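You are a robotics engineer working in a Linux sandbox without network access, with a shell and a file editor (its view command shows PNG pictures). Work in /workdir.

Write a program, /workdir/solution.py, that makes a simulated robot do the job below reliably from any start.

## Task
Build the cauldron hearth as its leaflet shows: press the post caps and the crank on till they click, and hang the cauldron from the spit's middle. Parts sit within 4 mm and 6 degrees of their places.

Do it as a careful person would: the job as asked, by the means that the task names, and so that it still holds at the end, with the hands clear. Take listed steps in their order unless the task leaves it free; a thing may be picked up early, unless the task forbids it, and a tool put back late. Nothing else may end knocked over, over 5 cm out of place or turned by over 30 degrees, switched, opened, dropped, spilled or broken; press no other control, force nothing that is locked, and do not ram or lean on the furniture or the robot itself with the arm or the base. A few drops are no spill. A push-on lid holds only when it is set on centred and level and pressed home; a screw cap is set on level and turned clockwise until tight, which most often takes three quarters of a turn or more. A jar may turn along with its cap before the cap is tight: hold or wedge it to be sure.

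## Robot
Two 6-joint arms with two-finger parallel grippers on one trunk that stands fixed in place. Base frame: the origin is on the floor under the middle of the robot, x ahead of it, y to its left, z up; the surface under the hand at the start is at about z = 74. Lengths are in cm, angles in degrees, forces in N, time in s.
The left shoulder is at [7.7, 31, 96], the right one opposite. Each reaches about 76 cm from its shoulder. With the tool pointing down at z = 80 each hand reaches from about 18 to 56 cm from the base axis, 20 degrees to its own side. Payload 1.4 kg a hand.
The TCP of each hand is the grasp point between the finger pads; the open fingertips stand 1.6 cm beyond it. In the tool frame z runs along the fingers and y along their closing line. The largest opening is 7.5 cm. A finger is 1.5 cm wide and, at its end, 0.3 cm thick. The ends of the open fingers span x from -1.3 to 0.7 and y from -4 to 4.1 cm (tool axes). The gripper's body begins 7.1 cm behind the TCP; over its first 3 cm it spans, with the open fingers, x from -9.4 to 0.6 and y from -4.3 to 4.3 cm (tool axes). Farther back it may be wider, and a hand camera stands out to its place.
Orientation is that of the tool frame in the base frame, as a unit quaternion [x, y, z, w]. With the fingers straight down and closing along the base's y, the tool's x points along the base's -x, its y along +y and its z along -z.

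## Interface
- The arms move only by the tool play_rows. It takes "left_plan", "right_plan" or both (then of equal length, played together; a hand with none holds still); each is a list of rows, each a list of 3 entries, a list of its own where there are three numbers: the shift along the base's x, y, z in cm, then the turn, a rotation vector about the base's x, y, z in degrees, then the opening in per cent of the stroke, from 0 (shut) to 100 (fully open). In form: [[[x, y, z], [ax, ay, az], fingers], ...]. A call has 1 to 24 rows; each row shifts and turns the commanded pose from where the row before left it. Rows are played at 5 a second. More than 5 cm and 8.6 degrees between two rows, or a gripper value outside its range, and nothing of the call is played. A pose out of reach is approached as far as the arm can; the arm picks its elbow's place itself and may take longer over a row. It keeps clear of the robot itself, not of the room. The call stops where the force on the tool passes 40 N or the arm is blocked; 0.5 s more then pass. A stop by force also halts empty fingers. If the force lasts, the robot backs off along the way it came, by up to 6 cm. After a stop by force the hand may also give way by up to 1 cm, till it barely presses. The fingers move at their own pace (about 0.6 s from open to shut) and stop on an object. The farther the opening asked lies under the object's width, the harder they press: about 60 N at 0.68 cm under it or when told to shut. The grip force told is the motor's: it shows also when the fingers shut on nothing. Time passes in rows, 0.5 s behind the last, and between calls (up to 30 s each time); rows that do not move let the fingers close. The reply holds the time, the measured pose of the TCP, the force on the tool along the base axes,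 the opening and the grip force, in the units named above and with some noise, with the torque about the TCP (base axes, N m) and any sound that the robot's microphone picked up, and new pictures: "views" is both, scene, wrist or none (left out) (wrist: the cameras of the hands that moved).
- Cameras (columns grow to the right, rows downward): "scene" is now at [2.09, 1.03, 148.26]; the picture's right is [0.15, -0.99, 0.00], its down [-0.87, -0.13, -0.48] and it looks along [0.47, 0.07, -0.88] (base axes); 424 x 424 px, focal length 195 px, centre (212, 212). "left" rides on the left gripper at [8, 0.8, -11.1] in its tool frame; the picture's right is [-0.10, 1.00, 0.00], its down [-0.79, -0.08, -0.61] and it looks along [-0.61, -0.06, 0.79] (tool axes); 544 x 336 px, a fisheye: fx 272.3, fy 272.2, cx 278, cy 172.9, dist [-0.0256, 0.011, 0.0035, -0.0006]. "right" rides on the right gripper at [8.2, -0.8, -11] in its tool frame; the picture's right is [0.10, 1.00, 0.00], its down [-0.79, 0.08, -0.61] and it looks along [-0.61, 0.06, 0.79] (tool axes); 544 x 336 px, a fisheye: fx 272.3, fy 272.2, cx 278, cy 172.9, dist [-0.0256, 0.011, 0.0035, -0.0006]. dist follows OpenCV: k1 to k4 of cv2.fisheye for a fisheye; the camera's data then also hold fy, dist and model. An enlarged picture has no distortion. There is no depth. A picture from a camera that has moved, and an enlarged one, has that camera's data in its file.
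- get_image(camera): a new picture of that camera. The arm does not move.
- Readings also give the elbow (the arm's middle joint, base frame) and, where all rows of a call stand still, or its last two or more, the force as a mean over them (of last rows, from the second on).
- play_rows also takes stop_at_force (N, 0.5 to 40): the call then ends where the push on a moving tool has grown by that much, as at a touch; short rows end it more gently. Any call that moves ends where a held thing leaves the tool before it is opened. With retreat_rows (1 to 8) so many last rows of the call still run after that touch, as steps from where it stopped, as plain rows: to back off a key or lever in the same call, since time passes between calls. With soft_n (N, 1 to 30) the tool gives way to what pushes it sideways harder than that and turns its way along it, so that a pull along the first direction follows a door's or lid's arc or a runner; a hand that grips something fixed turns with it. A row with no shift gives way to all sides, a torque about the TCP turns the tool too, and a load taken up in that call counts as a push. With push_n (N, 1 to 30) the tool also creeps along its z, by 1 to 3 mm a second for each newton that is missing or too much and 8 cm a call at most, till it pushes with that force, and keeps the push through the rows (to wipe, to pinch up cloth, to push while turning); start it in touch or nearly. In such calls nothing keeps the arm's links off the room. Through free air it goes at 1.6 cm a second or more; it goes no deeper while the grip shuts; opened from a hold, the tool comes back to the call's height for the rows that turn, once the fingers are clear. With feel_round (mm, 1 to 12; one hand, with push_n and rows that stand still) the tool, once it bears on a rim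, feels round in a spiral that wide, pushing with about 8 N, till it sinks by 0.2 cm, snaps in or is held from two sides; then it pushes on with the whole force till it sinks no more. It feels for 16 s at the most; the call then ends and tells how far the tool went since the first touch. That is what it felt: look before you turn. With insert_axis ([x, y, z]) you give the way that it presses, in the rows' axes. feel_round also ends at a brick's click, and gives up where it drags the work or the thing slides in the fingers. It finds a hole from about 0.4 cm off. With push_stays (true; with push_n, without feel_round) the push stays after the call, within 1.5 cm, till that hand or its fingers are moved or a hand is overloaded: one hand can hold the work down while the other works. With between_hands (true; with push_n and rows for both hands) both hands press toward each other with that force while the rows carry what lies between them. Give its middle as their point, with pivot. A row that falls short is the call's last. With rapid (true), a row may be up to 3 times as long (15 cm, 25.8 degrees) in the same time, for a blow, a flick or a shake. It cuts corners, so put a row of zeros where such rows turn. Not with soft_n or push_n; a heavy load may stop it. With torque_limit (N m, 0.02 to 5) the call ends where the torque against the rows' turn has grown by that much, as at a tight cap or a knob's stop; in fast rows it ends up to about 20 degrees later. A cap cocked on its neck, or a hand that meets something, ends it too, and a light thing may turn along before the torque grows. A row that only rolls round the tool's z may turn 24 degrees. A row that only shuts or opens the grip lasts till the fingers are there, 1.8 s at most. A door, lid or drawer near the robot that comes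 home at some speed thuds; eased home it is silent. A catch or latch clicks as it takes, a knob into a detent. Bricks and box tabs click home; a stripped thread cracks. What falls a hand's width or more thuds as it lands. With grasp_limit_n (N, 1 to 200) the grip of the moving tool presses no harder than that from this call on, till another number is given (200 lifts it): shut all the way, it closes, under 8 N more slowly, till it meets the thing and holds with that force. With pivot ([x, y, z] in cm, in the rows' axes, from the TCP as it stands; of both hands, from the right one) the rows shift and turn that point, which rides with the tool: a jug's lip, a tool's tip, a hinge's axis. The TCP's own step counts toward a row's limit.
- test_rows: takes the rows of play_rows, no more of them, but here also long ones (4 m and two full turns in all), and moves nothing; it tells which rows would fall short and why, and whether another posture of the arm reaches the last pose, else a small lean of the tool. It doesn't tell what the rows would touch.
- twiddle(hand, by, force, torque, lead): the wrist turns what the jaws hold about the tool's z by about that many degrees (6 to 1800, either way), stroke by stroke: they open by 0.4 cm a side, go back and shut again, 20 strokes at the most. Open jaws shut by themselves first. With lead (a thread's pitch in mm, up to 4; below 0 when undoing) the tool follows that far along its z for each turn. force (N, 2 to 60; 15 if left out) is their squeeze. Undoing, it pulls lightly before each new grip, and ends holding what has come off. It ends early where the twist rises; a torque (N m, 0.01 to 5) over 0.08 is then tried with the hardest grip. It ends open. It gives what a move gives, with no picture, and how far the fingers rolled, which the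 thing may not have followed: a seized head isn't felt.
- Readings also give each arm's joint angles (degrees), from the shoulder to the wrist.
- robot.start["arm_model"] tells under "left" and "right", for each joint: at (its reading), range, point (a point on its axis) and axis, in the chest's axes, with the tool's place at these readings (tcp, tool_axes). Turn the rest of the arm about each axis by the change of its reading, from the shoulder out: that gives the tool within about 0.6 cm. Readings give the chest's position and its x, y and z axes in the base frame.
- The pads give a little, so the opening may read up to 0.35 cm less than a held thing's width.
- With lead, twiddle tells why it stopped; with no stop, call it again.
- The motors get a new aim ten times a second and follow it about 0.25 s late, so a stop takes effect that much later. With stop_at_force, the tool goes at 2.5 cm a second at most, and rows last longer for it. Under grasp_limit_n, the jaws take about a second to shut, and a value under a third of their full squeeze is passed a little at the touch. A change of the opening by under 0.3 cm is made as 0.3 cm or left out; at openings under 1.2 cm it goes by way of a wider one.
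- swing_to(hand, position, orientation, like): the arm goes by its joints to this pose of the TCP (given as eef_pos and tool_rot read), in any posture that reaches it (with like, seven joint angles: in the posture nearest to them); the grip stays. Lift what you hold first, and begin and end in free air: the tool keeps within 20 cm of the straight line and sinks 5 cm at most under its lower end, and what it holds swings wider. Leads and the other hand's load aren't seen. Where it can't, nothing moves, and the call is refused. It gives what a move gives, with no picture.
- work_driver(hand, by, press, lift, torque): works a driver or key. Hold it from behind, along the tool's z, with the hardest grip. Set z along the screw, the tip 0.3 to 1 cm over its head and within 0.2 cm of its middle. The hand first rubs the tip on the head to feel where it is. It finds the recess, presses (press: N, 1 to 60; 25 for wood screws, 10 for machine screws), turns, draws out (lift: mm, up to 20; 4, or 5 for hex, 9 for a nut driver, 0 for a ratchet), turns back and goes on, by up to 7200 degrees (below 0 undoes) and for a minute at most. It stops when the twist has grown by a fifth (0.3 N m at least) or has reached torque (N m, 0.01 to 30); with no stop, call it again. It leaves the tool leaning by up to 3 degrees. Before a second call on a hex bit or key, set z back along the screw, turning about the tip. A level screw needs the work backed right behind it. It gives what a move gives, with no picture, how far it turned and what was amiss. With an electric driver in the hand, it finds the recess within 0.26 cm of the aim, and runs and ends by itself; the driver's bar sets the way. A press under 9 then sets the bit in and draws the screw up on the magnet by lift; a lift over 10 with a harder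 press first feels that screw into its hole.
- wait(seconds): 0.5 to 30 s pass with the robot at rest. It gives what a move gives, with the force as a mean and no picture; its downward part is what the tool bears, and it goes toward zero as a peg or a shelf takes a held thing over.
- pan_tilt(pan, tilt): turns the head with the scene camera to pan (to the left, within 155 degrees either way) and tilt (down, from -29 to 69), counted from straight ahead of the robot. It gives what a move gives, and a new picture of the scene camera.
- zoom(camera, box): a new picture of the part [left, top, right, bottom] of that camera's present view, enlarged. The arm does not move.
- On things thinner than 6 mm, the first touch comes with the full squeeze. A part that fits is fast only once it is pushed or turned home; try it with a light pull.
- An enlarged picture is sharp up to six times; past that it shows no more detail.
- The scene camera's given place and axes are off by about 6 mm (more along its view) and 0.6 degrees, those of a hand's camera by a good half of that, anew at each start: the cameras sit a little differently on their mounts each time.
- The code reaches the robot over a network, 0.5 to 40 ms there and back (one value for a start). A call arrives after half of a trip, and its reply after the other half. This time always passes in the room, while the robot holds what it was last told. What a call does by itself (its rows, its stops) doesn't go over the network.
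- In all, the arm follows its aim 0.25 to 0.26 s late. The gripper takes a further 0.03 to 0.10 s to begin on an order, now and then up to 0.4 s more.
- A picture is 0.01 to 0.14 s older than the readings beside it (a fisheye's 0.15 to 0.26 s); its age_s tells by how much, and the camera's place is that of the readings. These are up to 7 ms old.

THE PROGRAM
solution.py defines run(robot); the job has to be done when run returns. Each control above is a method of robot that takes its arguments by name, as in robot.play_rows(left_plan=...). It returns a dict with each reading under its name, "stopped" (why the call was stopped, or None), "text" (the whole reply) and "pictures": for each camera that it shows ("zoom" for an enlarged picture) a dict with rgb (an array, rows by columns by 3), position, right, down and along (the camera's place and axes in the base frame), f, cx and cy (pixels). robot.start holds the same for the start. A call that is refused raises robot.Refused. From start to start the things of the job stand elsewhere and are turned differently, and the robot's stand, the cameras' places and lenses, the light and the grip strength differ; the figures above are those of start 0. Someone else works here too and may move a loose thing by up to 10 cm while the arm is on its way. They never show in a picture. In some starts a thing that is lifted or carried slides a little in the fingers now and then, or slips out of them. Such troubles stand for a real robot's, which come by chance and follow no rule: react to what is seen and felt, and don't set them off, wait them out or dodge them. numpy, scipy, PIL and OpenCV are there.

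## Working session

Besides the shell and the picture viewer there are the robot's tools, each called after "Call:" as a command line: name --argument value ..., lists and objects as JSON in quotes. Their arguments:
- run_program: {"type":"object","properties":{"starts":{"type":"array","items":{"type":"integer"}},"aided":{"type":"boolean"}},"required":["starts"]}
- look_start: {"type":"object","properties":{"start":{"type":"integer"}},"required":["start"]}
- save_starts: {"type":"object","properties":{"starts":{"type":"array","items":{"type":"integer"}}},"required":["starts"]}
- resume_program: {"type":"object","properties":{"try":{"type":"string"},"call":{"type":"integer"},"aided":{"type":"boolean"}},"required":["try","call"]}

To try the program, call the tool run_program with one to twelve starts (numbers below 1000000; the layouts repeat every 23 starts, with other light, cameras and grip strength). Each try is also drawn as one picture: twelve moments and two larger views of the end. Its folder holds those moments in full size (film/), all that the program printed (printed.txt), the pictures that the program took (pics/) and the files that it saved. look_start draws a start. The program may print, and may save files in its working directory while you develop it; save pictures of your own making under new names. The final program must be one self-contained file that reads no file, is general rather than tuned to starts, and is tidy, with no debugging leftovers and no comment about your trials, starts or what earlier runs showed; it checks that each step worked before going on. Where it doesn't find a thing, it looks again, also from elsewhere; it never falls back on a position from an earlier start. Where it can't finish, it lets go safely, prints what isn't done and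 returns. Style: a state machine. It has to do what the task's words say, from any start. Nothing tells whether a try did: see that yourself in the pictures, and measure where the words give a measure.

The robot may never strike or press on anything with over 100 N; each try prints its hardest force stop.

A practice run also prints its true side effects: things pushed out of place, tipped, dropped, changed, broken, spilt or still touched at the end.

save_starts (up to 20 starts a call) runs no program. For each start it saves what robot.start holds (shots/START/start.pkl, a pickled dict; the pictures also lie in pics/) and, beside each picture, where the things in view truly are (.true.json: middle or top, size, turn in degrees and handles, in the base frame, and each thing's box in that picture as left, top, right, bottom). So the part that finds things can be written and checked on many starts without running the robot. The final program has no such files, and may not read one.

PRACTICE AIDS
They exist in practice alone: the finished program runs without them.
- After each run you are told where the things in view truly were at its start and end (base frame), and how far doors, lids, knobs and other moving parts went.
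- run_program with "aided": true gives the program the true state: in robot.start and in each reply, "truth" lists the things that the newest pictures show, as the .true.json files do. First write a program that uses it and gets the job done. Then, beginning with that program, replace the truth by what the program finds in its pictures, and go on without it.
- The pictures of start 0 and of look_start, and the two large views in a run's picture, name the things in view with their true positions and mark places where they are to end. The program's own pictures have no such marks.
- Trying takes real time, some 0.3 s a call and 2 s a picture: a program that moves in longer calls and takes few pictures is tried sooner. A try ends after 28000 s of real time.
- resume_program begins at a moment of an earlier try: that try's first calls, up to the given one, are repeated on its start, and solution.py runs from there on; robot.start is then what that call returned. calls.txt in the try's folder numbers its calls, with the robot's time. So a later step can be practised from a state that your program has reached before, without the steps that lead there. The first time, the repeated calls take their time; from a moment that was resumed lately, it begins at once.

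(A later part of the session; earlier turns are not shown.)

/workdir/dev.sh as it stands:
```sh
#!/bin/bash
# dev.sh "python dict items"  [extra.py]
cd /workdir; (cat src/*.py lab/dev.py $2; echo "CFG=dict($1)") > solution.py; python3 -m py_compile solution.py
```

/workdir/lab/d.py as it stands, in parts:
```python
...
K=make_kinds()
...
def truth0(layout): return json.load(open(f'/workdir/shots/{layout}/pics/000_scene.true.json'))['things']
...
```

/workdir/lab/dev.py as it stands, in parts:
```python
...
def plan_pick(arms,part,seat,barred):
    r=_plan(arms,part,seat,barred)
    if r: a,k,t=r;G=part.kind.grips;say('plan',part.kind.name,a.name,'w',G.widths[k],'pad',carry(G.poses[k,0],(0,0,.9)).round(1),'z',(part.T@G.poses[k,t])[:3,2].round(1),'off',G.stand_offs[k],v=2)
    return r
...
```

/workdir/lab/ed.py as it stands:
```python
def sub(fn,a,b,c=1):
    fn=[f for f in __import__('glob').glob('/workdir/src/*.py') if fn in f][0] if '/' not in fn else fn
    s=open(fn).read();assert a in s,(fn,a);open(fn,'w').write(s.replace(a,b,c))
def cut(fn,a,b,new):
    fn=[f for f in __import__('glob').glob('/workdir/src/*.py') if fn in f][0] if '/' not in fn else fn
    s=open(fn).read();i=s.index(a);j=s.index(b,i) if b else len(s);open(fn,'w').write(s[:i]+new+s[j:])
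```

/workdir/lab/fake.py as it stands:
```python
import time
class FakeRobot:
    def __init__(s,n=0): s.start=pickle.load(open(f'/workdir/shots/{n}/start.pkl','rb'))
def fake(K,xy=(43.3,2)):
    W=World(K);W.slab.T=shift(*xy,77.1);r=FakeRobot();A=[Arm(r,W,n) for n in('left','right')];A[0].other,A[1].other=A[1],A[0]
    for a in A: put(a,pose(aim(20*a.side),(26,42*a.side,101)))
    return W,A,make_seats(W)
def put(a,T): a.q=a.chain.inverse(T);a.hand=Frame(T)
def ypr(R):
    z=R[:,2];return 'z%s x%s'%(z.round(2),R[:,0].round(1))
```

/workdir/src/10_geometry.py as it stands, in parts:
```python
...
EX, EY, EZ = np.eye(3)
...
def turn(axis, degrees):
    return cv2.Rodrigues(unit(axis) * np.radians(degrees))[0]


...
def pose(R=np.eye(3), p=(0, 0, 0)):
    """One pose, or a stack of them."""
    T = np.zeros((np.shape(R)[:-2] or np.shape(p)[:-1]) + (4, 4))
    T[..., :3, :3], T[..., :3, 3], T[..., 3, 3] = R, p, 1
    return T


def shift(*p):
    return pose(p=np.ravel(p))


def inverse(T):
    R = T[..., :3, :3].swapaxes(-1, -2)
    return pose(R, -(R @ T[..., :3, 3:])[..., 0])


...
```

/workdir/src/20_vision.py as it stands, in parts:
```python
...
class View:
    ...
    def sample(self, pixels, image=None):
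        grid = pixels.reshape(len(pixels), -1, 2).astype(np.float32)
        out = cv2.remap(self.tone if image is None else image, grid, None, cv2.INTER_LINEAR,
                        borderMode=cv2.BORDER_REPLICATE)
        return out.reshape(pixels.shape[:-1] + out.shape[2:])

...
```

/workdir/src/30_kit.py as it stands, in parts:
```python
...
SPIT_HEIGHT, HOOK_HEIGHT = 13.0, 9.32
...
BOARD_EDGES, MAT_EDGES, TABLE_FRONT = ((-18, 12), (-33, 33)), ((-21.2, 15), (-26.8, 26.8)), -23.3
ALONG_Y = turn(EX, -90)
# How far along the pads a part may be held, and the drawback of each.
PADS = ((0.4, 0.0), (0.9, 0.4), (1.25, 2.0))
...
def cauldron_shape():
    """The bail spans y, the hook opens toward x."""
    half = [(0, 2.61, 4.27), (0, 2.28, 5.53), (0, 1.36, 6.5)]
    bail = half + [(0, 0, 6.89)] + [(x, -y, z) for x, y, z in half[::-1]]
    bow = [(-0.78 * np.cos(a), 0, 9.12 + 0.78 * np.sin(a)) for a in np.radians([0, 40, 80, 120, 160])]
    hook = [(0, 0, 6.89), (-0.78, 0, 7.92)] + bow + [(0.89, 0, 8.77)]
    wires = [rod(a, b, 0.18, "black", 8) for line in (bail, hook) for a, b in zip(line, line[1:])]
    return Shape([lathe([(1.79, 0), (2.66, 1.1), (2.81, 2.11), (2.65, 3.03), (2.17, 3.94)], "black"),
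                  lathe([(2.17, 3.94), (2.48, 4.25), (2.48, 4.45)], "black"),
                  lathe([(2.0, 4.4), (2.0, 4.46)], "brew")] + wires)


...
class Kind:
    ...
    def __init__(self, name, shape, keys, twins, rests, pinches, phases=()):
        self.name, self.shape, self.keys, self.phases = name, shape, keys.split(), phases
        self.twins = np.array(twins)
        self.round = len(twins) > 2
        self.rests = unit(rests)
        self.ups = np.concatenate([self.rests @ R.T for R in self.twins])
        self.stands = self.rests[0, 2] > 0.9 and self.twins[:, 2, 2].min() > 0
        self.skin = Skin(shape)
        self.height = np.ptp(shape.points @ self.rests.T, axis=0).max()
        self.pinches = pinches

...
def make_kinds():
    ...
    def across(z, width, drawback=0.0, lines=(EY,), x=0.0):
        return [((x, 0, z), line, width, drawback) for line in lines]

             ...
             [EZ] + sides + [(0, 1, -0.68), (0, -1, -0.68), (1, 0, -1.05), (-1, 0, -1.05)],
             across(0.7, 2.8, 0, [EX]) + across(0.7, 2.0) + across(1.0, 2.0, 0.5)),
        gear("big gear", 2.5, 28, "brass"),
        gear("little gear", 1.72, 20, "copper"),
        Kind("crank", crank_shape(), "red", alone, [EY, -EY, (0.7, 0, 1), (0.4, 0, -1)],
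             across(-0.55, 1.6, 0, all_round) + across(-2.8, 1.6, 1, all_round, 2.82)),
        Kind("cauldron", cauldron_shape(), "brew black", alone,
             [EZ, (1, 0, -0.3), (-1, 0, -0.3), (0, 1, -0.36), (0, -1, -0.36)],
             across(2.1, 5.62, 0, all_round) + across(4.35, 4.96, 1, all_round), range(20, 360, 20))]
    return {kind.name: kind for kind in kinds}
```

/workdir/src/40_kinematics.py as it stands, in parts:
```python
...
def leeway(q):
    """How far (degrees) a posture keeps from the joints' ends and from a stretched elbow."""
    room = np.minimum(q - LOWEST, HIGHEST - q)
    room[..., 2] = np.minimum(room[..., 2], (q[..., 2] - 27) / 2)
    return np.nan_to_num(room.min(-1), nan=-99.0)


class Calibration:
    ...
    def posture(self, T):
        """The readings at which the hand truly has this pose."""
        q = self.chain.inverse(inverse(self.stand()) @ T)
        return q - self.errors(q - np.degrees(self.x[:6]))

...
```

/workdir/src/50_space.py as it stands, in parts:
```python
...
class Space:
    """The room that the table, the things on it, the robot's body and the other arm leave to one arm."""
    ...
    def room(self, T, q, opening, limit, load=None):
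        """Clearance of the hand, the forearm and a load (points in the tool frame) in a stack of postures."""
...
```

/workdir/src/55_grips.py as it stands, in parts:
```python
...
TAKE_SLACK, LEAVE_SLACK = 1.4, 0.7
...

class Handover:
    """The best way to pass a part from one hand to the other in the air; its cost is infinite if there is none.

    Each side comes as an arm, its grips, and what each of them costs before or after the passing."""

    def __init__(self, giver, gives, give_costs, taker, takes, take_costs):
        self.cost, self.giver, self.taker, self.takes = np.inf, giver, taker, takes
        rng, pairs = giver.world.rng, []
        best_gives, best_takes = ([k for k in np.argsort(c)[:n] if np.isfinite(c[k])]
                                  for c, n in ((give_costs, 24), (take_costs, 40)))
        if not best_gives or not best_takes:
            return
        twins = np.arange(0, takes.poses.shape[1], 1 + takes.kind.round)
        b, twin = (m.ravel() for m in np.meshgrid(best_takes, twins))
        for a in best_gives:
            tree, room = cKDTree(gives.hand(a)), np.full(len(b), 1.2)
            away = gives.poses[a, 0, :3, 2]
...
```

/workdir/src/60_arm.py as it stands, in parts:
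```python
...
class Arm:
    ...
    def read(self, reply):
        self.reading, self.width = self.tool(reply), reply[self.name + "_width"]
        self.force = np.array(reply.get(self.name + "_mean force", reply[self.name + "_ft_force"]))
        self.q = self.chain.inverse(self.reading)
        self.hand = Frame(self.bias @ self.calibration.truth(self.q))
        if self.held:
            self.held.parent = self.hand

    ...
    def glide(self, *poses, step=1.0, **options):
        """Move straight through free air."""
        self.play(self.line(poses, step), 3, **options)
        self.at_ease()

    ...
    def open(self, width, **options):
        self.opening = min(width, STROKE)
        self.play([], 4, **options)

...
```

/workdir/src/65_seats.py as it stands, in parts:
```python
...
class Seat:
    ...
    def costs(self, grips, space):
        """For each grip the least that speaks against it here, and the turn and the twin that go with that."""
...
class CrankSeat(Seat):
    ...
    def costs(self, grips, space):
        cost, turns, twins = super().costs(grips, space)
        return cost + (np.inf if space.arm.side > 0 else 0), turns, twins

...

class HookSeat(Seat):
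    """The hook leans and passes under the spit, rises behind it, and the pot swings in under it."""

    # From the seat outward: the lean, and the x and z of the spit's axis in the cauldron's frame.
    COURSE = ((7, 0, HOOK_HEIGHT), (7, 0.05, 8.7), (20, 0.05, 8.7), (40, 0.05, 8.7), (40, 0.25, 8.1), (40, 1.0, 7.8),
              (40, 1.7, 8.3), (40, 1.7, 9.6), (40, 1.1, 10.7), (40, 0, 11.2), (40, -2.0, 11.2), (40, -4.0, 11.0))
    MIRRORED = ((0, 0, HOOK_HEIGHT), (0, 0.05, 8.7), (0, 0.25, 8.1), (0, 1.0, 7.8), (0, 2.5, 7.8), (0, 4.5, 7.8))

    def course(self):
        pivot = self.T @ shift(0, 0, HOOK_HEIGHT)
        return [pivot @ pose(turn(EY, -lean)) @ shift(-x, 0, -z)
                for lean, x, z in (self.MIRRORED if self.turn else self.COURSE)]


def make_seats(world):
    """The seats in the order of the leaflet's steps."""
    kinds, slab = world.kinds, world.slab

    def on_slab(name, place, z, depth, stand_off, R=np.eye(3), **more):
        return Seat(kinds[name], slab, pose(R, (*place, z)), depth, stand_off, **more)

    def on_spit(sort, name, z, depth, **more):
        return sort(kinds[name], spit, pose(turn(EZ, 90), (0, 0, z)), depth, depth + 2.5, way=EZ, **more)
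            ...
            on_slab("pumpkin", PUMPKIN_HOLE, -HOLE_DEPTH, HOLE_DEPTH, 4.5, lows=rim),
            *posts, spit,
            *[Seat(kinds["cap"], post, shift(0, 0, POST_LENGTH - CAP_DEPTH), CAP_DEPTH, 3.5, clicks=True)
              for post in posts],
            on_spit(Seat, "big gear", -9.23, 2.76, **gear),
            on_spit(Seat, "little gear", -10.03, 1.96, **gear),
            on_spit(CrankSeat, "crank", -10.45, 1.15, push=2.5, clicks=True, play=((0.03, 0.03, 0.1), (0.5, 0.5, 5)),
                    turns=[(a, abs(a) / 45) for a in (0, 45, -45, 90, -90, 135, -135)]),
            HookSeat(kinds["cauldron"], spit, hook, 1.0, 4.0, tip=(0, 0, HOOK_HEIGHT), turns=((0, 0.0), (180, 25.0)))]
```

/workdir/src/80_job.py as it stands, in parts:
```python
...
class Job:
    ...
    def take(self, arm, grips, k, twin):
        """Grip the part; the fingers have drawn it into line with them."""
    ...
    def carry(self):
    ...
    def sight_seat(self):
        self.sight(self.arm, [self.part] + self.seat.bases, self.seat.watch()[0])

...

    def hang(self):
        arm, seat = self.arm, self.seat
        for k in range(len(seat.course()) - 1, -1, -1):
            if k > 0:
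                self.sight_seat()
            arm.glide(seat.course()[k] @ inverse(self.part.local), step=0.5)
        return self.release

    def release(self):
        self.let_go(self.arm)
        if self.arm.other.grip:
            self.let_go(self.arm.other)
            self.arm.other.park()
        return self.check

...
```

```bash
cd /workdir
cat > /tmp/e.py <<'E'
exec(open('/workdir/lab/ed.py').read())
cut('65_seats','class HookSeat','def make_seats','''class HookSeat(Seat):
    """The cauldron, held by its hook, is let down beside the spit and drawn up to it."""

    # From the seat outward: the x and z of the spit's axis in the cauldron's frame.
    COURSE = ((0.1, 8.35), (0.3, 8.0), (0.9, 7.6), (2.2, 7.6), (4.2, 7.6), (4.2, 3.0), (4.2, -2.0))

    def course(self):
        return [self.T @ shift(-x, 0, HOOK_HEIGHT - z) for x, z in self.COURSE]

    def watch(self):
        return carry(self.T, self.tip), self.way, self.course()[2]


''')
sub('30_kit','''across(2.1, 5.62, 0, all_round) + across(4.35, 4.96, 1, all_round), range(20, 360, 20))]''','''across(2.1, 5.62, 0, all_round) + across(4.35, 4.96, 1, all_round) + [(p, EY, 0.36, 0) for p in BOW[1:4]],
             range(20, 360, 20))]''')
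sub('30_kit','''    bow = [(-0.78 * np.cos(a), 0, 9.12 + 0.78 * np.sin(a)) for a in np.radians([0, 40, 80, 120, 160])]
    hook = [(0, 0, 6.89), (-0.78, 0, 7.92)] + bow + [(0.89, 0, 8.77)]''','''    hook = [(0, 0, 6.89), (-0.78, 0, 7.92)] + BOW[::2] + [(0.89, 0, 8.77)]''')
sub('30_kit','''ALONG_Y = turn(EX, -90)
''','''BOW = [(-0.78 * np.cos(a), 0, 9.12 + 0.78 * np.sin(a)) for a in np.radians(np.arange(0, 161, 20))]
ALONG_Y = turn(EX, -90)
''')
E
python3 /tmp/e.py; cat > /tmp/a.py <<'E'
exec(open('/workdir/lab/d.py').read())
exec(open('/workdir/lab/fake.py').read())
G=K['cauldron'].grips;print(len(G.poses),G.poses.shape)
def desc(k):
    T=G.poses[k,0];z=T[:3,2];return 'w%.1f pad%s pitch %d yaw %d camup %d so %.1f dr %.1f'%(G.widths[k],carry(T,(0,0,.9)).round(1),np.degrees(np.arccos(-z[2])),np.degrees(np.arctan2(z[1],z[0])),np.sign(T[2,0]),G.stand_offs[k],G.drawbacks[k])
for xy in [(43.3,12),(48.3,-3),(48.3,2),(48.3,12)]:
  W,A,S=fake(K,xy)
  for s in S[:15]:
    p=[p for p in W.parts if p.kind is s.kind and not p.seat][0];p.T=s.T;p.found=True;p.seat=s;s.part=p
  seat=S[15]
  for arm in A:
    sp=Space(arm,[],alone=True)
    for seat.turn in (0,):
        c=G.costs(sp,seat.course(),LEAVE_SLACK,None)[:,0];print(xy,arm.name,'places',seat.turn,np.isfinite(c).sum())
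        for k in np.argsort(c)[:4]:
            if np.isfinite(c[k]): print('  ',desc(k),c[k].round(1))
for l in range(12):
    t=[t for t in truth0(l) if 'cauldron' in t['name'] and 'hook' in t['name']]
    print(l,[(x.get('centre'),x.get('tilt'),x.get('turn'),x.get('yaw')) for x in t])
E
python3 /tmp/a.py
```

```text
2003 (2003, 1, 4, 4)
(43.3, 12) left places 0 0
(43.3, 12) right places 0 0
(48.3, -3) left places 0 0
(48.3, -3) right places 0 0
(48.3, 2) left places 0 0
(48.3, 2) right places 0 0
(48.3, 12) left places 0 0
(48.3, 12) right places 0 0
0 [([49.8, 20.9, 79.9], 0, None, -131.0)]
1 [([42.5, 23.7, 79.9], 0, None, 179.0)]
2 [([40.3, 26.7, 79.9], 0, None, 78.0)]
3 [([29.7, 29.2, 79.9], 0, None, -87.0)]
4 [([44.4, 27.7, 79.9], 0, None, 103.0)]
5 [([47.5, 14.0, 79.9], 0, None, -166.0)]
6 [([52.2, 19.8, 79.9], 0, None, 9.0)]
7 [([50.3, 20.0, 79.9], 0, None, -70.0)]
8 [([50.3, 15.0, 79.9], 0, None, -70.0)]
9 [([48.7, 24.6, 79.9], 0, None, 124.0)]
10 [([50.3, 15.0, 79.9], 0, None, -70.0)]
11 [([55.3, 15.0, 79.9], 0, None, -70.0)]
```

```bash
cd /workdir; cat > /tmp/a.py <<'E'
exec(open('/workdir/lab/d.py').read())
exec(open('/workdir/lab/fake.py').read())
G=K['cauldron'].grips
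def desc(k):
    T=G.poses[k,0];z=T[:3,2];return 'w%.1f pad%s pitch %d yaw %d camup %d so %.1f dr %.1f'%(G.widths[k],carry(T,(0,0,.9)).round(1),np.degrees(np.arccos(-z[2])),np.degrees(np.arctan2(z[1],z[0])),np.sign(T[2,0]),G.stand_offs[k],G.drawbacks[k])
ks=[k for k in range(len(G.poses)) if G.widths[k]<1 and G.poses[k,0,0,2]<0 and G.poses[k,0,2,0]<0 and G.drawbacks[k]==0.4 and G.poses[k,0,2,2]<-.2]
for xy in [(48.3,-3)]:
  W,A,S=fake(K,xy)
  for s in S[:15]:
    p=[p for p in W.parts if p.kind is s.kind and not p.seat][0];p.T=s.T;p.found=True;p.seat=s;s.part=p
  seat=S[15];arm=A[1];sp=Space(arm,[],alone=True)
  for k in ks:
    H=np.array([T@G.poses[k,0] for T in seat.course()]);q=arm.calibration.posture(H)
    print(desc(k),leeway(q).round(),sp.room(H,np.nan_to_num(q),np.full(len(H),1.06),2).round(2))
E
python3 /tmp/a.py
```

```text
(no output)
```

```bash
cd /workdir; cat >> /tmp/a.py <<'E'
print((G.widths<1).sum())
for k in np.flatnonzero(G.widths<1)[::6]: print(desc(k))
E
python3 /tmp/a.py | head -50
```

```text
224
w0.4 pad[-0.5  0.   9.8] pitch 150 yaw 0 camup -1 so 9.0 dr 0.0
w0.4 pad[-0.2  0.   9.4] pitch 90 yaw 0 camup -1 so 3.0 dr 0.0
w0.4 pad[-0.5  0.   9. ] pitch 29 yaw 0 camup -1 so 3.0 dr 0.0
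w0.4 pad[-1.  0.  9.] pitch 30 yaw 180 camup 1 so 4.5 dr 0.0
w0.4 pad[-0.7  0.   9.4] pitch 150 yaw 0 camup -1 so 9.0 dr 0.4
w0.4 pad[-0.7  0.   9.4] pitch 90 yaw 0 camup -1 so 3.0 dr 0.4
w0.4 pad[-0.7  0.   9.4] pitch 29 yaw 0 camup -1 so 3.0 dr 0.4
w0.4 pad[-0.7  0.   9.4] pitch 30 yaw 180 camup 1 so 3.0 dr 0.4
w0.4 pad[-0.7  0.   9.4] pitch 89 yaw 180 camup 1 so 4.5 dr 0.4
w0.4 pad[-1.1  0.   9.3] pitch 100 yaw 0 camup -1 so 3.0 dr 2.0
w0.4 pad[-1.   0.   9.7] pitch 40 yaw 0 camup -1 so 3.0 dr 2.0
w0.4 pad[-0.6  0.   9.7] pitch 19 yaw 180 camup 1 so 3.0 dr 2.0
w0.4 pad[-0.4  0.   9.4] pitch 80 yaw 180 camup 1 so 4.5 dr 2.0
w0.4 pad[-0.1  0.   9.8] pitch 110 yaw 0 camup -1 so 4.5 dr 0.0
w0.4 pad[-0.2  0.   9.3] pitch 50 yaw 0 camup -1 so 3.0 dr 0.0
w0.4 pad[-0.7  0.   9.1] pitch 10 yaw 180 camup 1 so 3.0 dr 0.0
w0.4 pad[-1.1  0.   9.5] pitch 70 yaw 180 camup 1 so 4.5 dr 0.0
w0.4 pad[-0.6  0.   9.6] pitch 120 yaw 0 camup -1 so 3.0 dr 0.4
w0.4 pad[-0.6  0.   9.6] pitch 60 yaw 0 camup -1 so 3.0 dr 0.4
w0.4 pad[-0.6  0.   9.6] pitch 0 yaw 0 camup -1 so 3.0 dr 0.4
w0.4 pad[-0.6  0.   9.6] pitch 59 yaw 180 camup 1 so 4.5 dr 0.4
w0.4 pad[-0.9  0.   9.4] pitch 130 yaw 0 camup -1 so 3.0 dr 2.0
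w0.4 pad[-0.9  0.   9.7] pitch 70 yaw 0 camup -1 so 3.0 dr 2.0
w0.4 pad[-0.7  0.  10. ] pitch 10 yaw 0 camup -1 so 3.0 dr 2.0
w0.4 pad[-0.3  0.   9.8] pitch 49 yaw 180 camup 1 so 3.0 dr 2.0
w0.4 pad[-0.1  0.  10.2] pitch 140 yaw 0 camup -1 so 4.5 dr 0.0
w0.4 pad[0.1 0.  9.7] pitch 80 yaw 0 camup -1 so 3.0 dr 0.0
w0.4 pad[-0.2  0.   9.3] pitch 20 yaw 0 camup -1 so 3.0 dr 0.0
w0.4 pad[-0.7  0.   9.4] pitch 40 yaw 180 camup 1 so 4.5 dr 0.0
w0.4 pad[-0.4  0.   9.8] pitch 150 yaw 0 camup -1 so 9.0 dr 0.4
w0.4 pad[-0.4  0.   9.8] pitch 90 yaw 0 camup -1 so 3.0 dr 0.4
w0.4 pad[-0.4  0.   9.8] pitch 29 yaw 0 camup -1 so 3.0 dr 0.4
w0.4 pad[-0.4  0.   9.8] pitch 30 yaw 180 camup 1 so 3.0 dr 0.4
w0.4 pad[-0.4  0.   9.8] pitch 89 yaw 180 camup 1 so 4.5 dr 0.4
w0.4 pad[-0.7  0.   9.7] pitch 100 yaw 0 camup -1 so 3.0 dr 2.0
w0.4 pad[-0.6  0.  10.1] pitch 40 yaw 0 camup -1 so 3.0 dr 2.0
w0.4 pad[-0.3  0.  10.1] pitch 19 yaw 180 camup 1 so 3.0 dr 2.0
w0.4 pad[-0.   0.   9.9] pitch 80 yaw 180 camup 1 so 3.0 dr 2.0
```

```bash
cd /workdir; cat > /tmp/e.py <<'E'
exec(open('/workdir/lab/ed.py').read())
sub('30_kit','''+ [(p, EY, 0.36, 0) for p in BOW[1:4]],
             range(20, 360, 20))]''','''
             + [(p, line, 0.36, 0) for p in BOW[1:4] for line in (EY, -EY)], range(20, 360, 20))]''')
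E
python3 /tmp/e.py; sed -i 's/all_round) $/all_round)/' src/30_kit.py; sed -i '$d' /tmp/a.py;sed -i '$d' /tmp/a.py; python3 /tmp/a.py
```

```text
w0.4 pad[-0.7  0.   9.4] pitch 70 yaw -180 camup -1 so 4.5 dr 0.4 [43. 43. 42. 40. 38. 36. 32.] [-0.02  0.35  0.93  1.39  2.    2.    2.  ]
w0.4 pad[-0.7  0.   9.4] pitch 60 yaw -180 camup -1 so 4.5 dr 0.4 [38. 38. 37. 35. 33. 30. 25.] [0.01 0.4  1.05 1.71 2.   2.   2.  ]
w0.4 pad[-0.7  0.   9.4] pitch 50 yaw -180 camup -1 so 4.5 dr 0.4 [32. 32. 30. 29. 26. 22. 15.] [0.02 0.42 1.11 1.94 2.   2.   2.  ]
w0.4 pad[-0.7  0.   9.4] pitch 40 yaw -180 camup -1 so 4.5 dr 0.4 [ 25.  24.  23.  21.  17.  10. -99.] [0.01 0.38 1.09 2.   2.   2.   2.  ]
w0.4 pad[-0.7  0.   9.4] pitch 29 yaw -180 camup -1 so 3.0 dr 0.4 [ 15.  14.  13.   9.   0. -99. -99.] [-0.04  0.28  1.    2.    2.    2.    2.  ]
w0.4 pad[-0.7  0.   9.4] pitch 20 yaw -180 camup -1 so 3.0 dr 0.4 [ -5. -99. -99. -99. -99. -99. -99.] [-0.07  0.21  0.92  2.    2.    2.    2.  ]
w0.4 pad[-0.7  0.   9.4] pitch 10 yaw -180 camup -1 so 3.0 dr 0.4 [-99. -99. -99. -99. -99. -99. -99.] [-0.08  0.19  0.87  1.97  2.    2.    2.  ]
w0.4 pad[-0.7  0.   9.4] pitch 0 yaw -180 camup -1 so 3.0 dr 0.4 [-99. -99. -99. -99. -99. -99. -99.] [-0.05  0.18  0.86  1.91  2.    2.    2.  ]
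w0.4 pad[-0.6  0.   9.6] pitch 70 yaw -180 camup -1 so 4.5 dr 0.4 [43. 43. 42. 40. 38. 36. 32.] [0.14 0.51 1.1  1.55 2.   2.   2.  ]
w0.4 pad[-0.6  0.   9.6] pitch 60 yaw -180 camup -1 so 4.5 dr 0.4 [38. 38. 37. 35. 33. 30. 25.] [0.16 0.55 1.18 1.83 2.   2.   2.  ]
w0.4 pad[-0.6  0.   9.6] pitch 50 yaw -180 camup -1 so 3.0 dr 0.4 [32. 32. 30. 29. 26. 22. 15.] [0.12 0.51 1.2  2.   2.   2.   2.  ]
w0.4 pad[-0.6  0.   9.6] pitch 40 yaw -180 camup -1 so 3.0 dr 0.4 [ 25.  24.  23.  21.  17.  10. -99.] [0.04 0.42 1.13 2.   2.   2.   2.  ]
w0.4 pad[-0.6  0.   9.6] pitch 29 yaw -180 camup -1 so 3.0 dr 0.4 [ 15.  15.  13.   9.   0. -99. -99.] [-0.03  0.36  1.04  2.    2.    2.    2.  ]
w0.4 pad[-0.6  0.   9.6] pitch 20 yaw -180 camup -1 so 3.0 dr 0.4 [ -5. -99. -99. -99. -99. -99. -99.] [-0.05  0.31  0.99  2.    2.    2.    2.  ]
w0.4 pad[-0.6  0.   9.6] pitch 10 yaw -180 camup -1 so 3.0 dr 0.4 [-99. -99. -99. -99. -99. -99. -99.] [-0.12  0.28  0.97  1.96  2.    2.    2.  ]
w0.4 pad[-0.6  0.   9.6] pitch 0 yaw -180 camup -1 so 3.0 dr 0.4 [-99. -99. -99. -99. -99. -99. -99.] [-0.03  0.32  0.96  1.91  2.    2.    2.  ]
w0.4 pad[-0.4  0.   9.8] pitch 70 yaw -180 camup -1 so 3.0 dr 0.4 [43. 43. 42. 41. 38. 36. 32.] [0.21 0.61 1.19 1.64 2.   2.   2.  ]
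w0.4 pad[-0.4  0.   9.8] pitch 60 yaw -180 camup -1 so 3.0 dr 0.4 [38. 38. 37. 35. 33. 30. 25.] [0.19 0.59 1.24 1.88 2.   2.   2.  ]
w0.4 pad[-0.4  0.   9.8] pitch 50 yaw -180 camup -1 so 3.0 dr 0.4 [32. 32. 31. 29. 26. 22. 15.] [0.14 0.52 1.2  2.   2.   2.   2.  ]
w0.4 pad[-0.4  0.   9.8] pitch 40 yaw -180 camup -1 so 3.0 dr 0.4 [ 25.  24.  23.  21.  17.  11. -99.] [0.04 0.43 1.11 2.   2.   2.   2.  ]
w0.4 pad[-0.4  0.   9.8] pitch 29 yaw -180 camup -1 so 3.0 dr 0.4 [ 16.  15.  13.   9.   1. -99. -99.] [-0.03  0.37  1.05  2.    2.    2.    2.  ]
w0.4 pad[-0.4  0.   9.8] pitch 20 yaw -180 camup -1 so 3.0 dr 0.4 [ -3. -99. -99. -99. -99. -99. -99.] [0.   0.36 1.   1.94 2.   2.   2.  ]
w0.4 pad[-0.4  0.   9.8] pitch 10 yaw -180 camup -1 so 3.0 dr 0.4 [-99. -99. -99. -99. -99. -99. -99.] [0.01 0.39 0.98 1.88 2.   2.   2.  ]
w0.4 pad[-0.4  0.   9.8] pitch 0 yaw -180 camup -1 so 3.0 dr 0.4 [-99. -99. -99. -99. -99. -99. -99.] [0.06 0.44 1.   1.84 2.   2.   2.  ]
```

```bash
cd /workdir; cat > /tmp/e.py <<'E'
exec(open('/workdir/lab/ed.py').read())
sub('65_seats','((0.1, 8.35), (0.3, 8.0)','((0.15, 8.25), (0.4, 7.9)')
sub('65_seats','(180, 25.0)','(180, 40.0)')
E
python3 /tmp/e.py; cat > lab/pot.py <<'E'
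exec(open('/workdir/lab/d.py').read())
exec(open('/workdir/lab/fake.py').read())
G=K['cauldron'].grips
def desc(k):
    T=G.poses[k,0];z=T[:3,2];return 'w%.1f pad%s pitch %d yaw %d camup %d'%(G.widths[k],carry(T,(0,0,.9)).round(1),np.degrees(np.arccos(-z[2])),np.degrees(np.arctan2(z[1],z[0])),np.sign(T[2,0]))
_H=Handover
class Handover(_H):
    def __init__(s,*a):
        _H.__init__(s,*a)
        if np.isfinite(s.cost): print('     handover',s.giver.name,'%.1f'%s.cost,desc(s.give),'->',desc(s.take[0]),'pot up',(s.offer@inverse(G.poses[s.give,0]))[:3,2].round(1))
for l in range(12):
  tr=truth0(l);c=[t for t in tr if t['name']=='spit crank'][0]['centre'];t=[t for t in tr if t['name']=='hook cauldron'][0]
  W,A,S=fake(K,(c[0]+1.1,c[1]+21))
  for s in S[:15]:
    p=[p for p in W.parts if p.kind is s.kind and not p.seat][0];p.T=s.T;p.found=True;p.seat=s;s.part=p
  seat=S[15];p=[p for p in W.parts if p.kind is seat.kind][0];p.T=pose(turn(EZ,t['yaw']),(*t['centre'][:2],74.9));p.found=True
  t0=time.time();r=plan_pick(A,p,seat,[]);print(l,t['yaw'],r and (r[0].name,desc(r[1])),'%.1fs'%(time.time()-t0))
E
python3 lab/pot.py
```

```text
0 -131.0 ('left', 'w0.4 pad[-0.8 -0.   9.5] pitch 50 yaw -180 camup -1') 2.5s
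1 179.0 ('left', 'w0.4 pad[-0.4  0.   9.8] pitch 60 yaw -180 camup -1') 2.2s
     handover left 47.4 w0.4 pad[-0.4  0.   9.3] pitch 0 yaw 0 camup -1 -> w5.6 pad[0.5 0.  1.9] pitch 70 yaw 0 camup -1 pot up [-0.3  0.8  0.5]
     handover right 11.5 w5.6 pad[0.  0.  2.1] pitch 50 yaw 0 camup -1 -> w0.4 pad[-0.4  0.   9.8] pitch 90 yaw -180 camup -1 pot up [-0.6 -0.   0.8]
2 78.0 ('right', 'w5.6 pad[0.  0.  2.1] pitch 50 yaw 0 camup -1') 5.3s
3 -87.0 ('left', 'w0.4 pad[-0.2  0.  10.1] pitch 29 yaw -180 camup -1') 2.4s
4 103.0 ('left', 'w0.4 pad[-0.9 -0.   9.2] pitch 40 yaw -180 camup -1') 2.7s
5 -166.0 ('left', 'w0.4 pad[-0.8 -0.   9.5] pitch 50 yaw -180 camup -1') 2.5s
6 9.0 ('left', 'w0.4 pad[-0.4  0.   9.8] pitch 29 yaw 0 camup -1') 5.9s
     handover left 12.3 w5.6 pad[0.4 0.  1.8] pitch 50 yaw 0 camup -1 -> w0.4 pad[-0.4  0.   9.8] pitch 90 yaw -180 camup -1 pot up [-0.4 -0.1  0.9]
7 -70.0 ('left', 'w5.6 pad[0.4 0.  1.8] pitch 50 yaw 0 camup -1') 4.3s
     handover left 12.7 w5.6 pad[0.4 0.  1.8] pitch 50 yaw 0 camup -1 -> w0.4 pad[-0.4  0.   9.8] pitch 90 yaw -180 camup -1 pot up [-0.4 -0.1  0.9]
8 -70.0 ('left', 'w5.6 pad[0.4 0.  1.8] pitch 50 yaw 0 camup -1') 5.5s
9 124.0 ('left', 'w0.4 pad[-0.9 -0.   9.2] pitch 40 yaw -180 camup -1') 2.1s
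     handover left 12.7 w5.6 pad[0.4 0.  1.8] pitch 50 yaw 0 camup -1 -> w0.4 pad[-0.4  0.   9.8] pitch 90 yaw -180 camup -1 pot up [-0.4 -0.1  0.9]
10 -70.0 ('left', 'w5.6 pad[0.4 0.  1.8] pitch 50 yaw 0 camup -1') 5.5s
     handover left 12.4 w5.6 pad[0.4 0.  1.8] pitch 50 yaw 0 camup -1 -> w0.4 pad[-0.4  0.   9.8] pitch 90 yaw -180 camup -1 pot up [-0.4 -0.1  0.9]
11 -70.0 ('left', 'w5.6 pad[0.4 0.  1.8] pitch 50 yaw 0 camup -1') 3.2s
```

```bash
cd /workdir; cat > /tmp/e.py <<'E'
exec(open('/workdir/lab/ed.py').read())
cut('55_grips','        best_gives, best_takes = (','        twins = np','''        best_gives, best_takes = sample(give_costs, 60), sample(take_costs, 60)
        if not len(best_gives) or not len(best_takes):
            return
''')
sub('55_grips','''class Handover:''','''def sample(costs, n):
    """Up to n of the choices with a finite cost: all of the cheapest, ever fewer of the dearer ones."""
    order = np.argsort(costs)[:np.isfinite(costs).sum()]
    return order[np.unique(np.geomspace(1, len(order), n).astype(int)) - 1] if len(order) else order


class Handover:''')
cut('80_job','    def hang(self):','    def release','''    def hang(self):
        """Let the cauldron down beside the spit, and bring its hook round it."""
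        for k in range(len(self.seat.COURSE) - 2, -1, -1):
            self.arm.glide(self.seat.course()[k] @ inverse(self.part.local), step=0.6, stop_at_force=12)
            self.sight_seat()
        return self.release

''')
sub('65_seats','(4.2, 7.6), (4.2, 3.0), (4.2, -2.0)','(4.4, 7.6), (4.4, 4.5), (4.4, -2.0)')
E
python3 /tmp/e.py; python3 lab/pot.py; head -3 runs/026_start3/calls.txt; sed -n 1099,1102p runs/026_start3/calls.txt;  ./dev.sh "v=3,resume='/workdir/runs/026_start3/ck/1100_choose.pkl'"
```

```text
0 -131.0 ('left', 'w0.4 pad[-0.8 -0.   9.5] pitch 50 yaw -180 camup -1') 2.3s
1 179.0 ('left', 'w0.4 pad[-0.4  0.   9.8] pitch 60 yaw -180 camup -1') 2.1s
     handover left 47.4 w0.4 pad[-0.4  0.   9.3] pitch 0 yaw 0 camup -1 -> w5.6 pad[0.5 0.  1.9] pitch 70 yaw 0 camup -1 pot up [-0.3  0.8  0.5]
     handover right 12.4 w5.6 pad[0.  0.  2.1] pitch 50 yaw 0 camup -1 -> w0.4 pad[-0.   0.   9.9] pitch 80 yaw -180 camup -1 pot up [-0.6 -0.   0.8]
2 78.0 ('right', 'w5.6 pad[0.  0.  2.1] pitch 50 yaw 0 camup -1') 5.5s
3 -87.0 ('left', 'w0.4 pad[-0.2  0.  10.1] pitch 29 yaw -180 camup -1') 2.4s
4 103.0 ('left', 'w0.4 pad[-0.9 -0.   9.2] pitch 40 yaw -180 camup -1') 2.7s
5 -166.0 ('left', 'w0.4 pad[-0.8 -0.   9.5] pitch 50 yaw -180 camup -1') 2.6s
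     handover left 12.0 w5.0 pad[-0.  -0.3  4. ] pitch 40 yaw -90 camup 1 -> w0.4 pad[-0.4  0.   9.8] pitch 90 yaw -180 camup -1 pot up [-0.6  0.8  0. ]
6 9.0 ('left', 'w5.0 pad[-0.  -0.3  4. ] pitch 40 yaw -90 camup 1') 6.3s
     handover left 13.0 w5.0 pad[-0.2  0.1  4.6] pitch 49 yaw -29 camup 1 -> w0.4 pad[-0.4  0.   9.8] pitch 60 yaw -180 camup -1 pot up [-0.9  0.2  0.4]
7 -70.0 ('left', 'w5.0 pad[-0.2  0.1  4.6] pitch 49 yaw -29 camup 1') 4.5s
     handover left 12.7 w5.6 pad[0.4 0.  1.8] pitch 50 yaw 0 camup -1 -> w0.4 pad[-0.4  0.   9.8] pitch 90 yaw -180 camup -1 pot up [-0.4 -0.1  0.9]
8 -70.0 ('left', 'w5.6 pad[0.4 0.  1.8] pitch 50 yaw 0 camup -1') 6.1s
9 124.0 ('left', 'w0.4 pad[-0.9 -0.   9.2] pitch 40 yaw -180 camup -1') 2.0s
     handover left 12.7 w5.6 pad[0.4 0.  1.8] pitch 50 yaw 0 camup -1 -> w0.4 pad[-0.4  0.   9.8] pitch 90 yaw -180 camup -1 pot up [-0.4 -0.1  0.9]
10 -70.0 ('left', 'w5.6 pad[0.4 0.  1.8] pitch 50 yaw 0 camup -1') 5.6s
     handover left 12.8 w5.6 pad[0.4 0.  1.8] pitch 50 yaw 0 camup -1 -> w0.4 pad[-0.   0.   9.8] pitch 90 yaw -180 camup -1 pot up [-0.4 -0.1  0.9]
11 -70.0 ('left', 'w5.6 pad[0.4 0.  1.8] pitch 50 yaw 0 camup -1') 3.5s
1 4.1 s play_rows
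2 7.6 s play_rows
3 8.8 s pan_tilt
1099 1977.6 s play_rows
1100 1977.6 s zoom
1101 1991.5 s play_rows
1102 1994.8 s play_rows
```

Call:
resume_program --try "026_start3" --call 1100 --aided true

```text
start 3: the program ran to its end; ended at 2439 s after 230 calls; force stops 0; side effects: none; picture: runs/027_start3/film.png
truly, at the start (base frame, cm): flame light middle [54.4, 20.9, 76.8], turned -25.0 degrees; fire ring middle [29.8, 44.9, 75.6], turned 95.0 degrees; forked post middle [51.1, 42.0, 83.0], turned -90.0 degrees; forked post middle [51.1, 36.2, 83.0], turned 0.0 degrees; spit bar middle [39.8, -18.0, 76.5], turned -90.0 degrees; big spit gear middle [50.3, -11.9, 77.4], turned 180.0 degrees; little spit gear middle [50.3, -6.4, 76.6], turned 180.0 degrees; hook cauldron middle [29.7, 29.2, 79.9], turned -87.0 degrees; fire log middle [29.5, 21.5, 75.6], turned 178.0 degrees; fire log middle [29.5, 12.0, 75.6], turned 178.0 degrees; fire log middle [29.5, 2.5, 75.6], turned 178.0 degrees; little pumpkin middle [30.4, -9.9, 77.2], turned -91.0 degrees; little toadstool middle [39.1, -14.2, 77.4], turned 7.0 degrees; post cap middle [54.6, 49.5, 75.1], turned 95.0 degrees; post cap middle [54.7, 37.6, 76.0], turned 114.0 degrees; spit crank middle [42.2, -9.0, 75.7], turned 0.0 degrees
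truly, at the end (base frame, cm): flame light middle [46.0, 12.1, 78.4], turned -41.0 degrees; fire ring middle [46.0, 12.0, 77.8], turned 60.0 degrees; forked post middle [46.1, 4.6, 83.6], turned -90.0 degrees; forked post middle [46.1, 19.6, 83.6], turned -89.0 degrees; spit bar middle [46.1, 11.7, 90.1], turned -180.0 degrees; big spit gear middle [46.1, 3.0, 90.0], turned -180.0 degrees; little spit gear middle [48.7, -3.7, 75.9], turned -32.0 degrees; hook cauldron middle [46.1, 12.1, 85.9], turned -90.0 degrees; fire log middle [39.6, 18.7, 77.8], turned 48.0 degrees; fire log middle [38.1, 18.6, 77.8], turned 145.0 degrees; fire log middle [38.9, 18.6, 78.9], turned 106.0 degrees; little pumpkin middle [38.9, 3.1, 77.8], turned -67.0 degrees; little toadstool middle [38.5, 9.1, 78.0], turned -102.0 degrees; post cap middle [46.1, 4.6, 91.9], turned 90.0 degrees; post cap middle [46.1, 19.6, 91.9], turned 91.0 degrees; spit crank middle [46.1, -0.3, 88.7], turned 179.0 degrees
1241 guess little gear [0.47 0.48] [47.9 -4.1 75.3]
1241 guess little gear [0.22 0. ] [32.8 8.1 75.3]
1245 guess little gear [0. 0.] [47.9 -4.1 75.3]
1254 guess little gear [0.2 0.45] [49.3 -33.4 75.5]
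1254 guess little gear [0.19 0.4] [49. -26.2 75.8]
1254 guess little gear [0. 0.] [49. -26.2 75.8]
1254 guess little gear [-0.33 0.19] [53.4 -26.4 75.8]
1254 guess little gear [0. 0.] [53.4 -26.4 75.8]
1256 guess little gear [0.4 0.49] [49. -32.9 75.7]
1256 guess little gear [0.29 0.49] [53.1 -27.5 75.5]
1256 guess little gear [0. 0.] [53.1 -27.5 75.5]
1256 guess little gear [-0.02 0.47] [53.8 -28. 75.4]
1256 guess little gear [0. 0.] [53.8 -28. 75.4]
1260 inspect little gear False [-0.13 0.25] [49.1 -33.1 75.7] e [ 0.86 -28.84 -0.19] tilt 111.0/161 ray 28.2%
1264 inspect little gear False [-0.67 0.11] [53.2 -27.5 75.5] e [ 4.93 -23.17 -0.44] tilt 48.5/161 ray 24.7%
1266 guess little gear [0.33 0.64] [48.4 -4.4 75.3]
1266 guess little gear [0.29 0.48] [49. -32.4 75.6]
1266 guess little gear [0. 0.] [49. -32.4 75.6]
1268 guess little gear [0.56 0.71] [48.4 -4.3 75.6]
1276 guess little gear [0.5 0.68] [48.4 -4. 75.5]
1276 guess little gear [0. 0.] [48.4 -4. 75.5]
1276 guess little gear [0. 0.] [48.4 -4. 75.5]
1276 guess little gear [0. 0.] [48.4 -4. 75.5]
1276 guess little gear [0.4 0.3] [49.9 -25.2 75.7]
1278 guess little gear [0.32 0.45] [48.9 -31.8 75.7]
1278 guess little gear [0. 0.] [48.9 -31.8 75.7]
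1278 guess little gear [0. 0.] [48.9 -31.8 75.7]
1278 guess little gear [0. 0.] [48.9 -31.8 75.7]
1280 guess little gear [0.61 0.55] [48.8 -4.4 75.3]
1280 guess little gear [0.29 0.61] [49.6 -31.5 75.1]
1284 inspect little gear False [-0.24 0.2] [49.6 -31.4 75.1] e [ 1.28 -27.14 -0.85] tilt 49.8/161 ray 27.1%
1286 guess little gear [0.4 0.59] [48.4 -3.2 75.3]
1286 guess little gear [0.14 0.15] [38.1 5.7 77.5]
1295 guess little gear [0. 0.] [48.4 -3.2 75.3]
1298 guess little gear [0.31 0.48] [48.4 -3.5 75.3]
1298 guess little gear [0. 0.] [48.4 -3.5 75.3]
1300 guess little gear [0. 0.] [48.4 -3.5 75.3]
1302 guess little gear [0.52 0.63] [48.6 -4.3 75.3]
1304 guess little gear [0.48 0.56] [48.8 -4.1 75.3]
1309 guess little gear [0.51 0.54] [49.8 -4.9 75.3]
1311 guess little gear [0. 0.] [49.8 -4.9 75.3]
1324 see crank [0.92 0.9] h 0.18 p 0.18 1.9 e [0.07 -0.04 -0.16] tilt 90.0/90 ray 0.9%
1328 see cauldron [0.92 0.7] h 0.05 p 0.16 1.0 e [-0.08 0.01 0.07] tilt 1.1/0 ray -0.5%
1328 - review 166s
1330 - finish 2s
the hearth is built
1330 - report 0s
1330 end 670s
```

```bash
cd /workdir; grep -v guess runs/027_start3/full.txt | cut -c1-170 | head -90
```

```text
1106 inspect cauldron True [0.03 0.67] [29.4 28.8 79.9] e [0.08 0.08 0.02] tilt 0.3/0 ray 2.1%
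1106 - choose 7s
1106 plan cauldron left w 0.36 pad [-0.8 -0. 9.2] z [0.3 0. -0.9] off 4.50
1110 see cauldron [0.86 0.71] h 0.21 p 0.18 1.2 e [-0.02 -0.06 0.14] tilt 1.4/0 ray -0.6%
1112 see cauldron [0.84 0.64] h 0.03 p 0.06 0.4 e [0.03 -0.05 0.09] tilt 1.1/0 ray -0.3%
1118 - pick 20s
1119 see cauldron [0.83 0.68] h 0.05 p 0.12 0.6 e [0.14 -0.03 -0.12] tilt 0.3/0 ray 1.1%
1119 - carry 3s
1121 see cauldron [1. 0.7] h 0.03 p 0.01 0.4 e [0.19 -0.03 -0.07] tilt 46.5/47 ray 0.9%
1125 see cauldron [0. 0.69] h 0.05 p 0.27 1.1 e [-0.05 0.32 -0.08] tilt 47.3/47 ray -1.5%
1127 see cauldron [0. 0.7] h 0.02 p 0.03 0.4 e [-0.06 0.31 -0.05] tilt 47.3/46 ray -1.5%
1136 - <lambda> 15s
1137 see cauldron [0. 0.68] h 0.00 p 0.08 0.8 e [-0.03 0.32 -0.06] tilt 47.5/47 ray 1.9%
1137 - carry 4s
1139 see cauldron [0. 0.64] h 0.00 p 0.01 0.4 e [-0.09 0.33 -0.04] tilt 34.0/32 ray 2.2%
1142 see cauldron [0. 0.6] h 0.03 p 0.36 2.4 e [0.04 -0.16 -0.06] tilt 31.9/32 ray -1.1%
1144 see cauldron [0. 0.63] h 0.04 p 0.06 0.1 e [0.04 -0.21 -0.1] tilt 31.8/32 ray -1.5%
1152 - <lambda> 13s
1153 see cauldron [0. 0.63] h 0.00 p 0.07 0.8 e [0.06 -0.18 0.24] tilt 31.9/32 ray 0.7%
1154 - carry 3s
1155 at [4.2 0.04 4.86] [0.2 0.2 0.1] F [1.1 -0.3 -0.4] w 0.31
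1157 see cauldron [0.84 0.62 0.96] h 0.19 p 0.05 0.2 e [0.25 0.1 -0.28] tilt 0.5/0 ray 2.2%
1158 at [4.35 0.03 1.86] [0.2 -0.2 0.1] F [0.3 -0.2 -0.1] w 0.31
1160 see cauldron [0.98 0.74 0.95] h 0.30 p 0.09 1.6 e [-0.03 -0.04 -0.04] tilt 1.8/0 ray 0.1%
1161 at [2.17 0.02 1.6] [0.2 0. -0.2] F [1.6 -0.6 -0.2] w 0.31
1163 see cauldron [0.89 0.67 0.93] h 0.13 p 0.04 0.7 e [-0.01 -0.13 -0.02] tilt 0.6/2 ray 0.0%
1164 at [0.86 -0.01 1.74] [0.1 0.5 0.2] F [1.9 -0.6 -0.5] w 0.31
1166 see cauldron [0.92 0.68 0.83] h 0.02 p 0.01 0.5 e [0.03 -0.12 -0.06] tilt 0.9/1 ray 0.4%
1167 at [0.37 -0.02 1.4] [-0.1 0. -0.1] F [1.7 -0.7 -0.2] w 0.31
1169 see cauldron [0.91 0.73 0.84] h 0.06 p 0.06 1.0 e [0.03 -0.1 -0.1] tilt 1.0/0 ray 0.6%
1170 at [0.21 -0.05 1.19] [-0.2 -0.6 -0.1] F [0. 0.2 -0.2] w 0.31
1172 see cauldron [0.9 0.74 0.82] h 0.06 p 0.01 0.2 e [-0.02 -0.07 -0.04] tilt 0.7/1 ray 0.1%
1172 - hang 12s
1173 at [0.17 -0.09 1.24] [-0.3 -0.7 -0.] F [-0.9 0.5 -0.8] w 0.31
1175 - release 2s
1176 see cauldron [0.89 0.62 0.79] h 0.04 p 0.05 0.2 e [0.05 -0.09 -0.07] tilt 0.3/0 ray 0.4%
1176 miss [0.01 0.11 0.4]
1176 placed cauldron miss [0.01 0.11 0.4] true off [0. 0. 0.1] 502s
1176 - choose 0s
1178 see flame [0.9 0.92] h 0.09 p 0.20 0.7 e [-0.14 -0.16 0.19] tilt 0.4/0 ray -1.0%
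1180 see ring [0.87 0.62] h 0.11 p 0.11 0.5 e [0.16 -0.06 -0.09] tilt 0.5/0 ray 0.6%
1182 see log [0.84 0.97] h 0.20 p 0.11 1.1 e [0.03 -0.05 0.04] tilt 90.8/90 ray -0.2%
1184 see log [0.85 0.95] h 0.14 p 0.06 0.1 e [0.03 -0.07 0.05] tilt 90.0/90 ray -0.3%
1186 see log [0.84 0.64] h 0.19 p 0.06 0.3 e [-0.05 -0.06 0.09] tilt 90.2/90 ray -0.7%
1188 see toadstool [0.89 0.96] h 0.10 p 0.05 0.9 e [0.04 -0.04 0.01] tilt 0.6/0 ray 0.0%
1190 see pumpkin [0.92 0.63] h 0.13 p 0.14 0.5 e [0.12 -0.1 -0.05] tilt 0.8/0 ray 0.6%
1192 see post [0.91 0.97] h 0.19 p 0.03 0.6 e [0.05 -0.08 -0.02] tilt 0.4/0 ray 0.2%
1194 see post [0.92 0.96] h 0.06 p 0.02 0.4 e [-0.05 -0.06 0. ] tilt 0.3/0 ray -0.0%
1196 see spit [0.89 0.73] h 0.10 p 0.14 0.2 e [0.04 -0.08 -0.1] tilt 89.7/90 ray 0.4%
1198 see cap [0.89 0.89] h 0.11 p 0.11 1.9 e [0.11 -0.09 -0.02] tilt 2.2/0 ray 0.5%
1200 see cap [0.89 0.9] h 0.07 p 0.05 2.0 e [0.02 -0.12 -0.02] tilt 2.4/0 ray 0.2%
1202 see big gear [0.91 0.76] h 0.08 p 0.09 3.6 e [0. -0.08 0.06] tilt 90.2/90 ray -0.2%
1204 see little gear [0. 0.41] h 0.12 p 0.37 1.4 e [-2.75 6.41 14.3] tilt 89.3/161 ray -14.5%
1209 inspect little gear False [-0.11 0. ] [45.5 2.1 90.2] e [-2.79 6.43 14.28] tilt 88.7/161 ray -82.7%
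1220 inspect little gear False [0.51 0.33] [48.6 -4.3 75.2] e [0.34 -0.04 -0.7] tilt 3.4/161 ray 0.9%
1260 inspect little gear False [-0.13 0.25] [49.1 -33.1 75.7] e [ 0.86 -28.84 -0.19] tilt 111.0/161 ray 28.2%
1264 inspect little gear False [-0.67 0.11] [53.2 -27.5 75.5] e [ 4.93 -23.17 -0.44] tilt 48.5/161 ray 24.7%
1284 inspect little gear False [-0.24 0.2] [49.6 -31.4 75.1] e [ 1.28 -27.14 -0.85] tilt 49.8/161 ray 27.1%
1324 see crank [0.92 0.9] h 0.18 p 0.18 1.9 e [0.07 -0.04 -0.16] tilt 90.0/90 ray 0.9%
1328 see cauldron [0.92 0.7] h 0.05 p 0.16 1.0 e [-0.08 0.01 0.07] tilt 1.1/0 ray -0.5%
1328 - review 166s
1330 - finish 2s
1330 - report 0s
1330 end 670s
```

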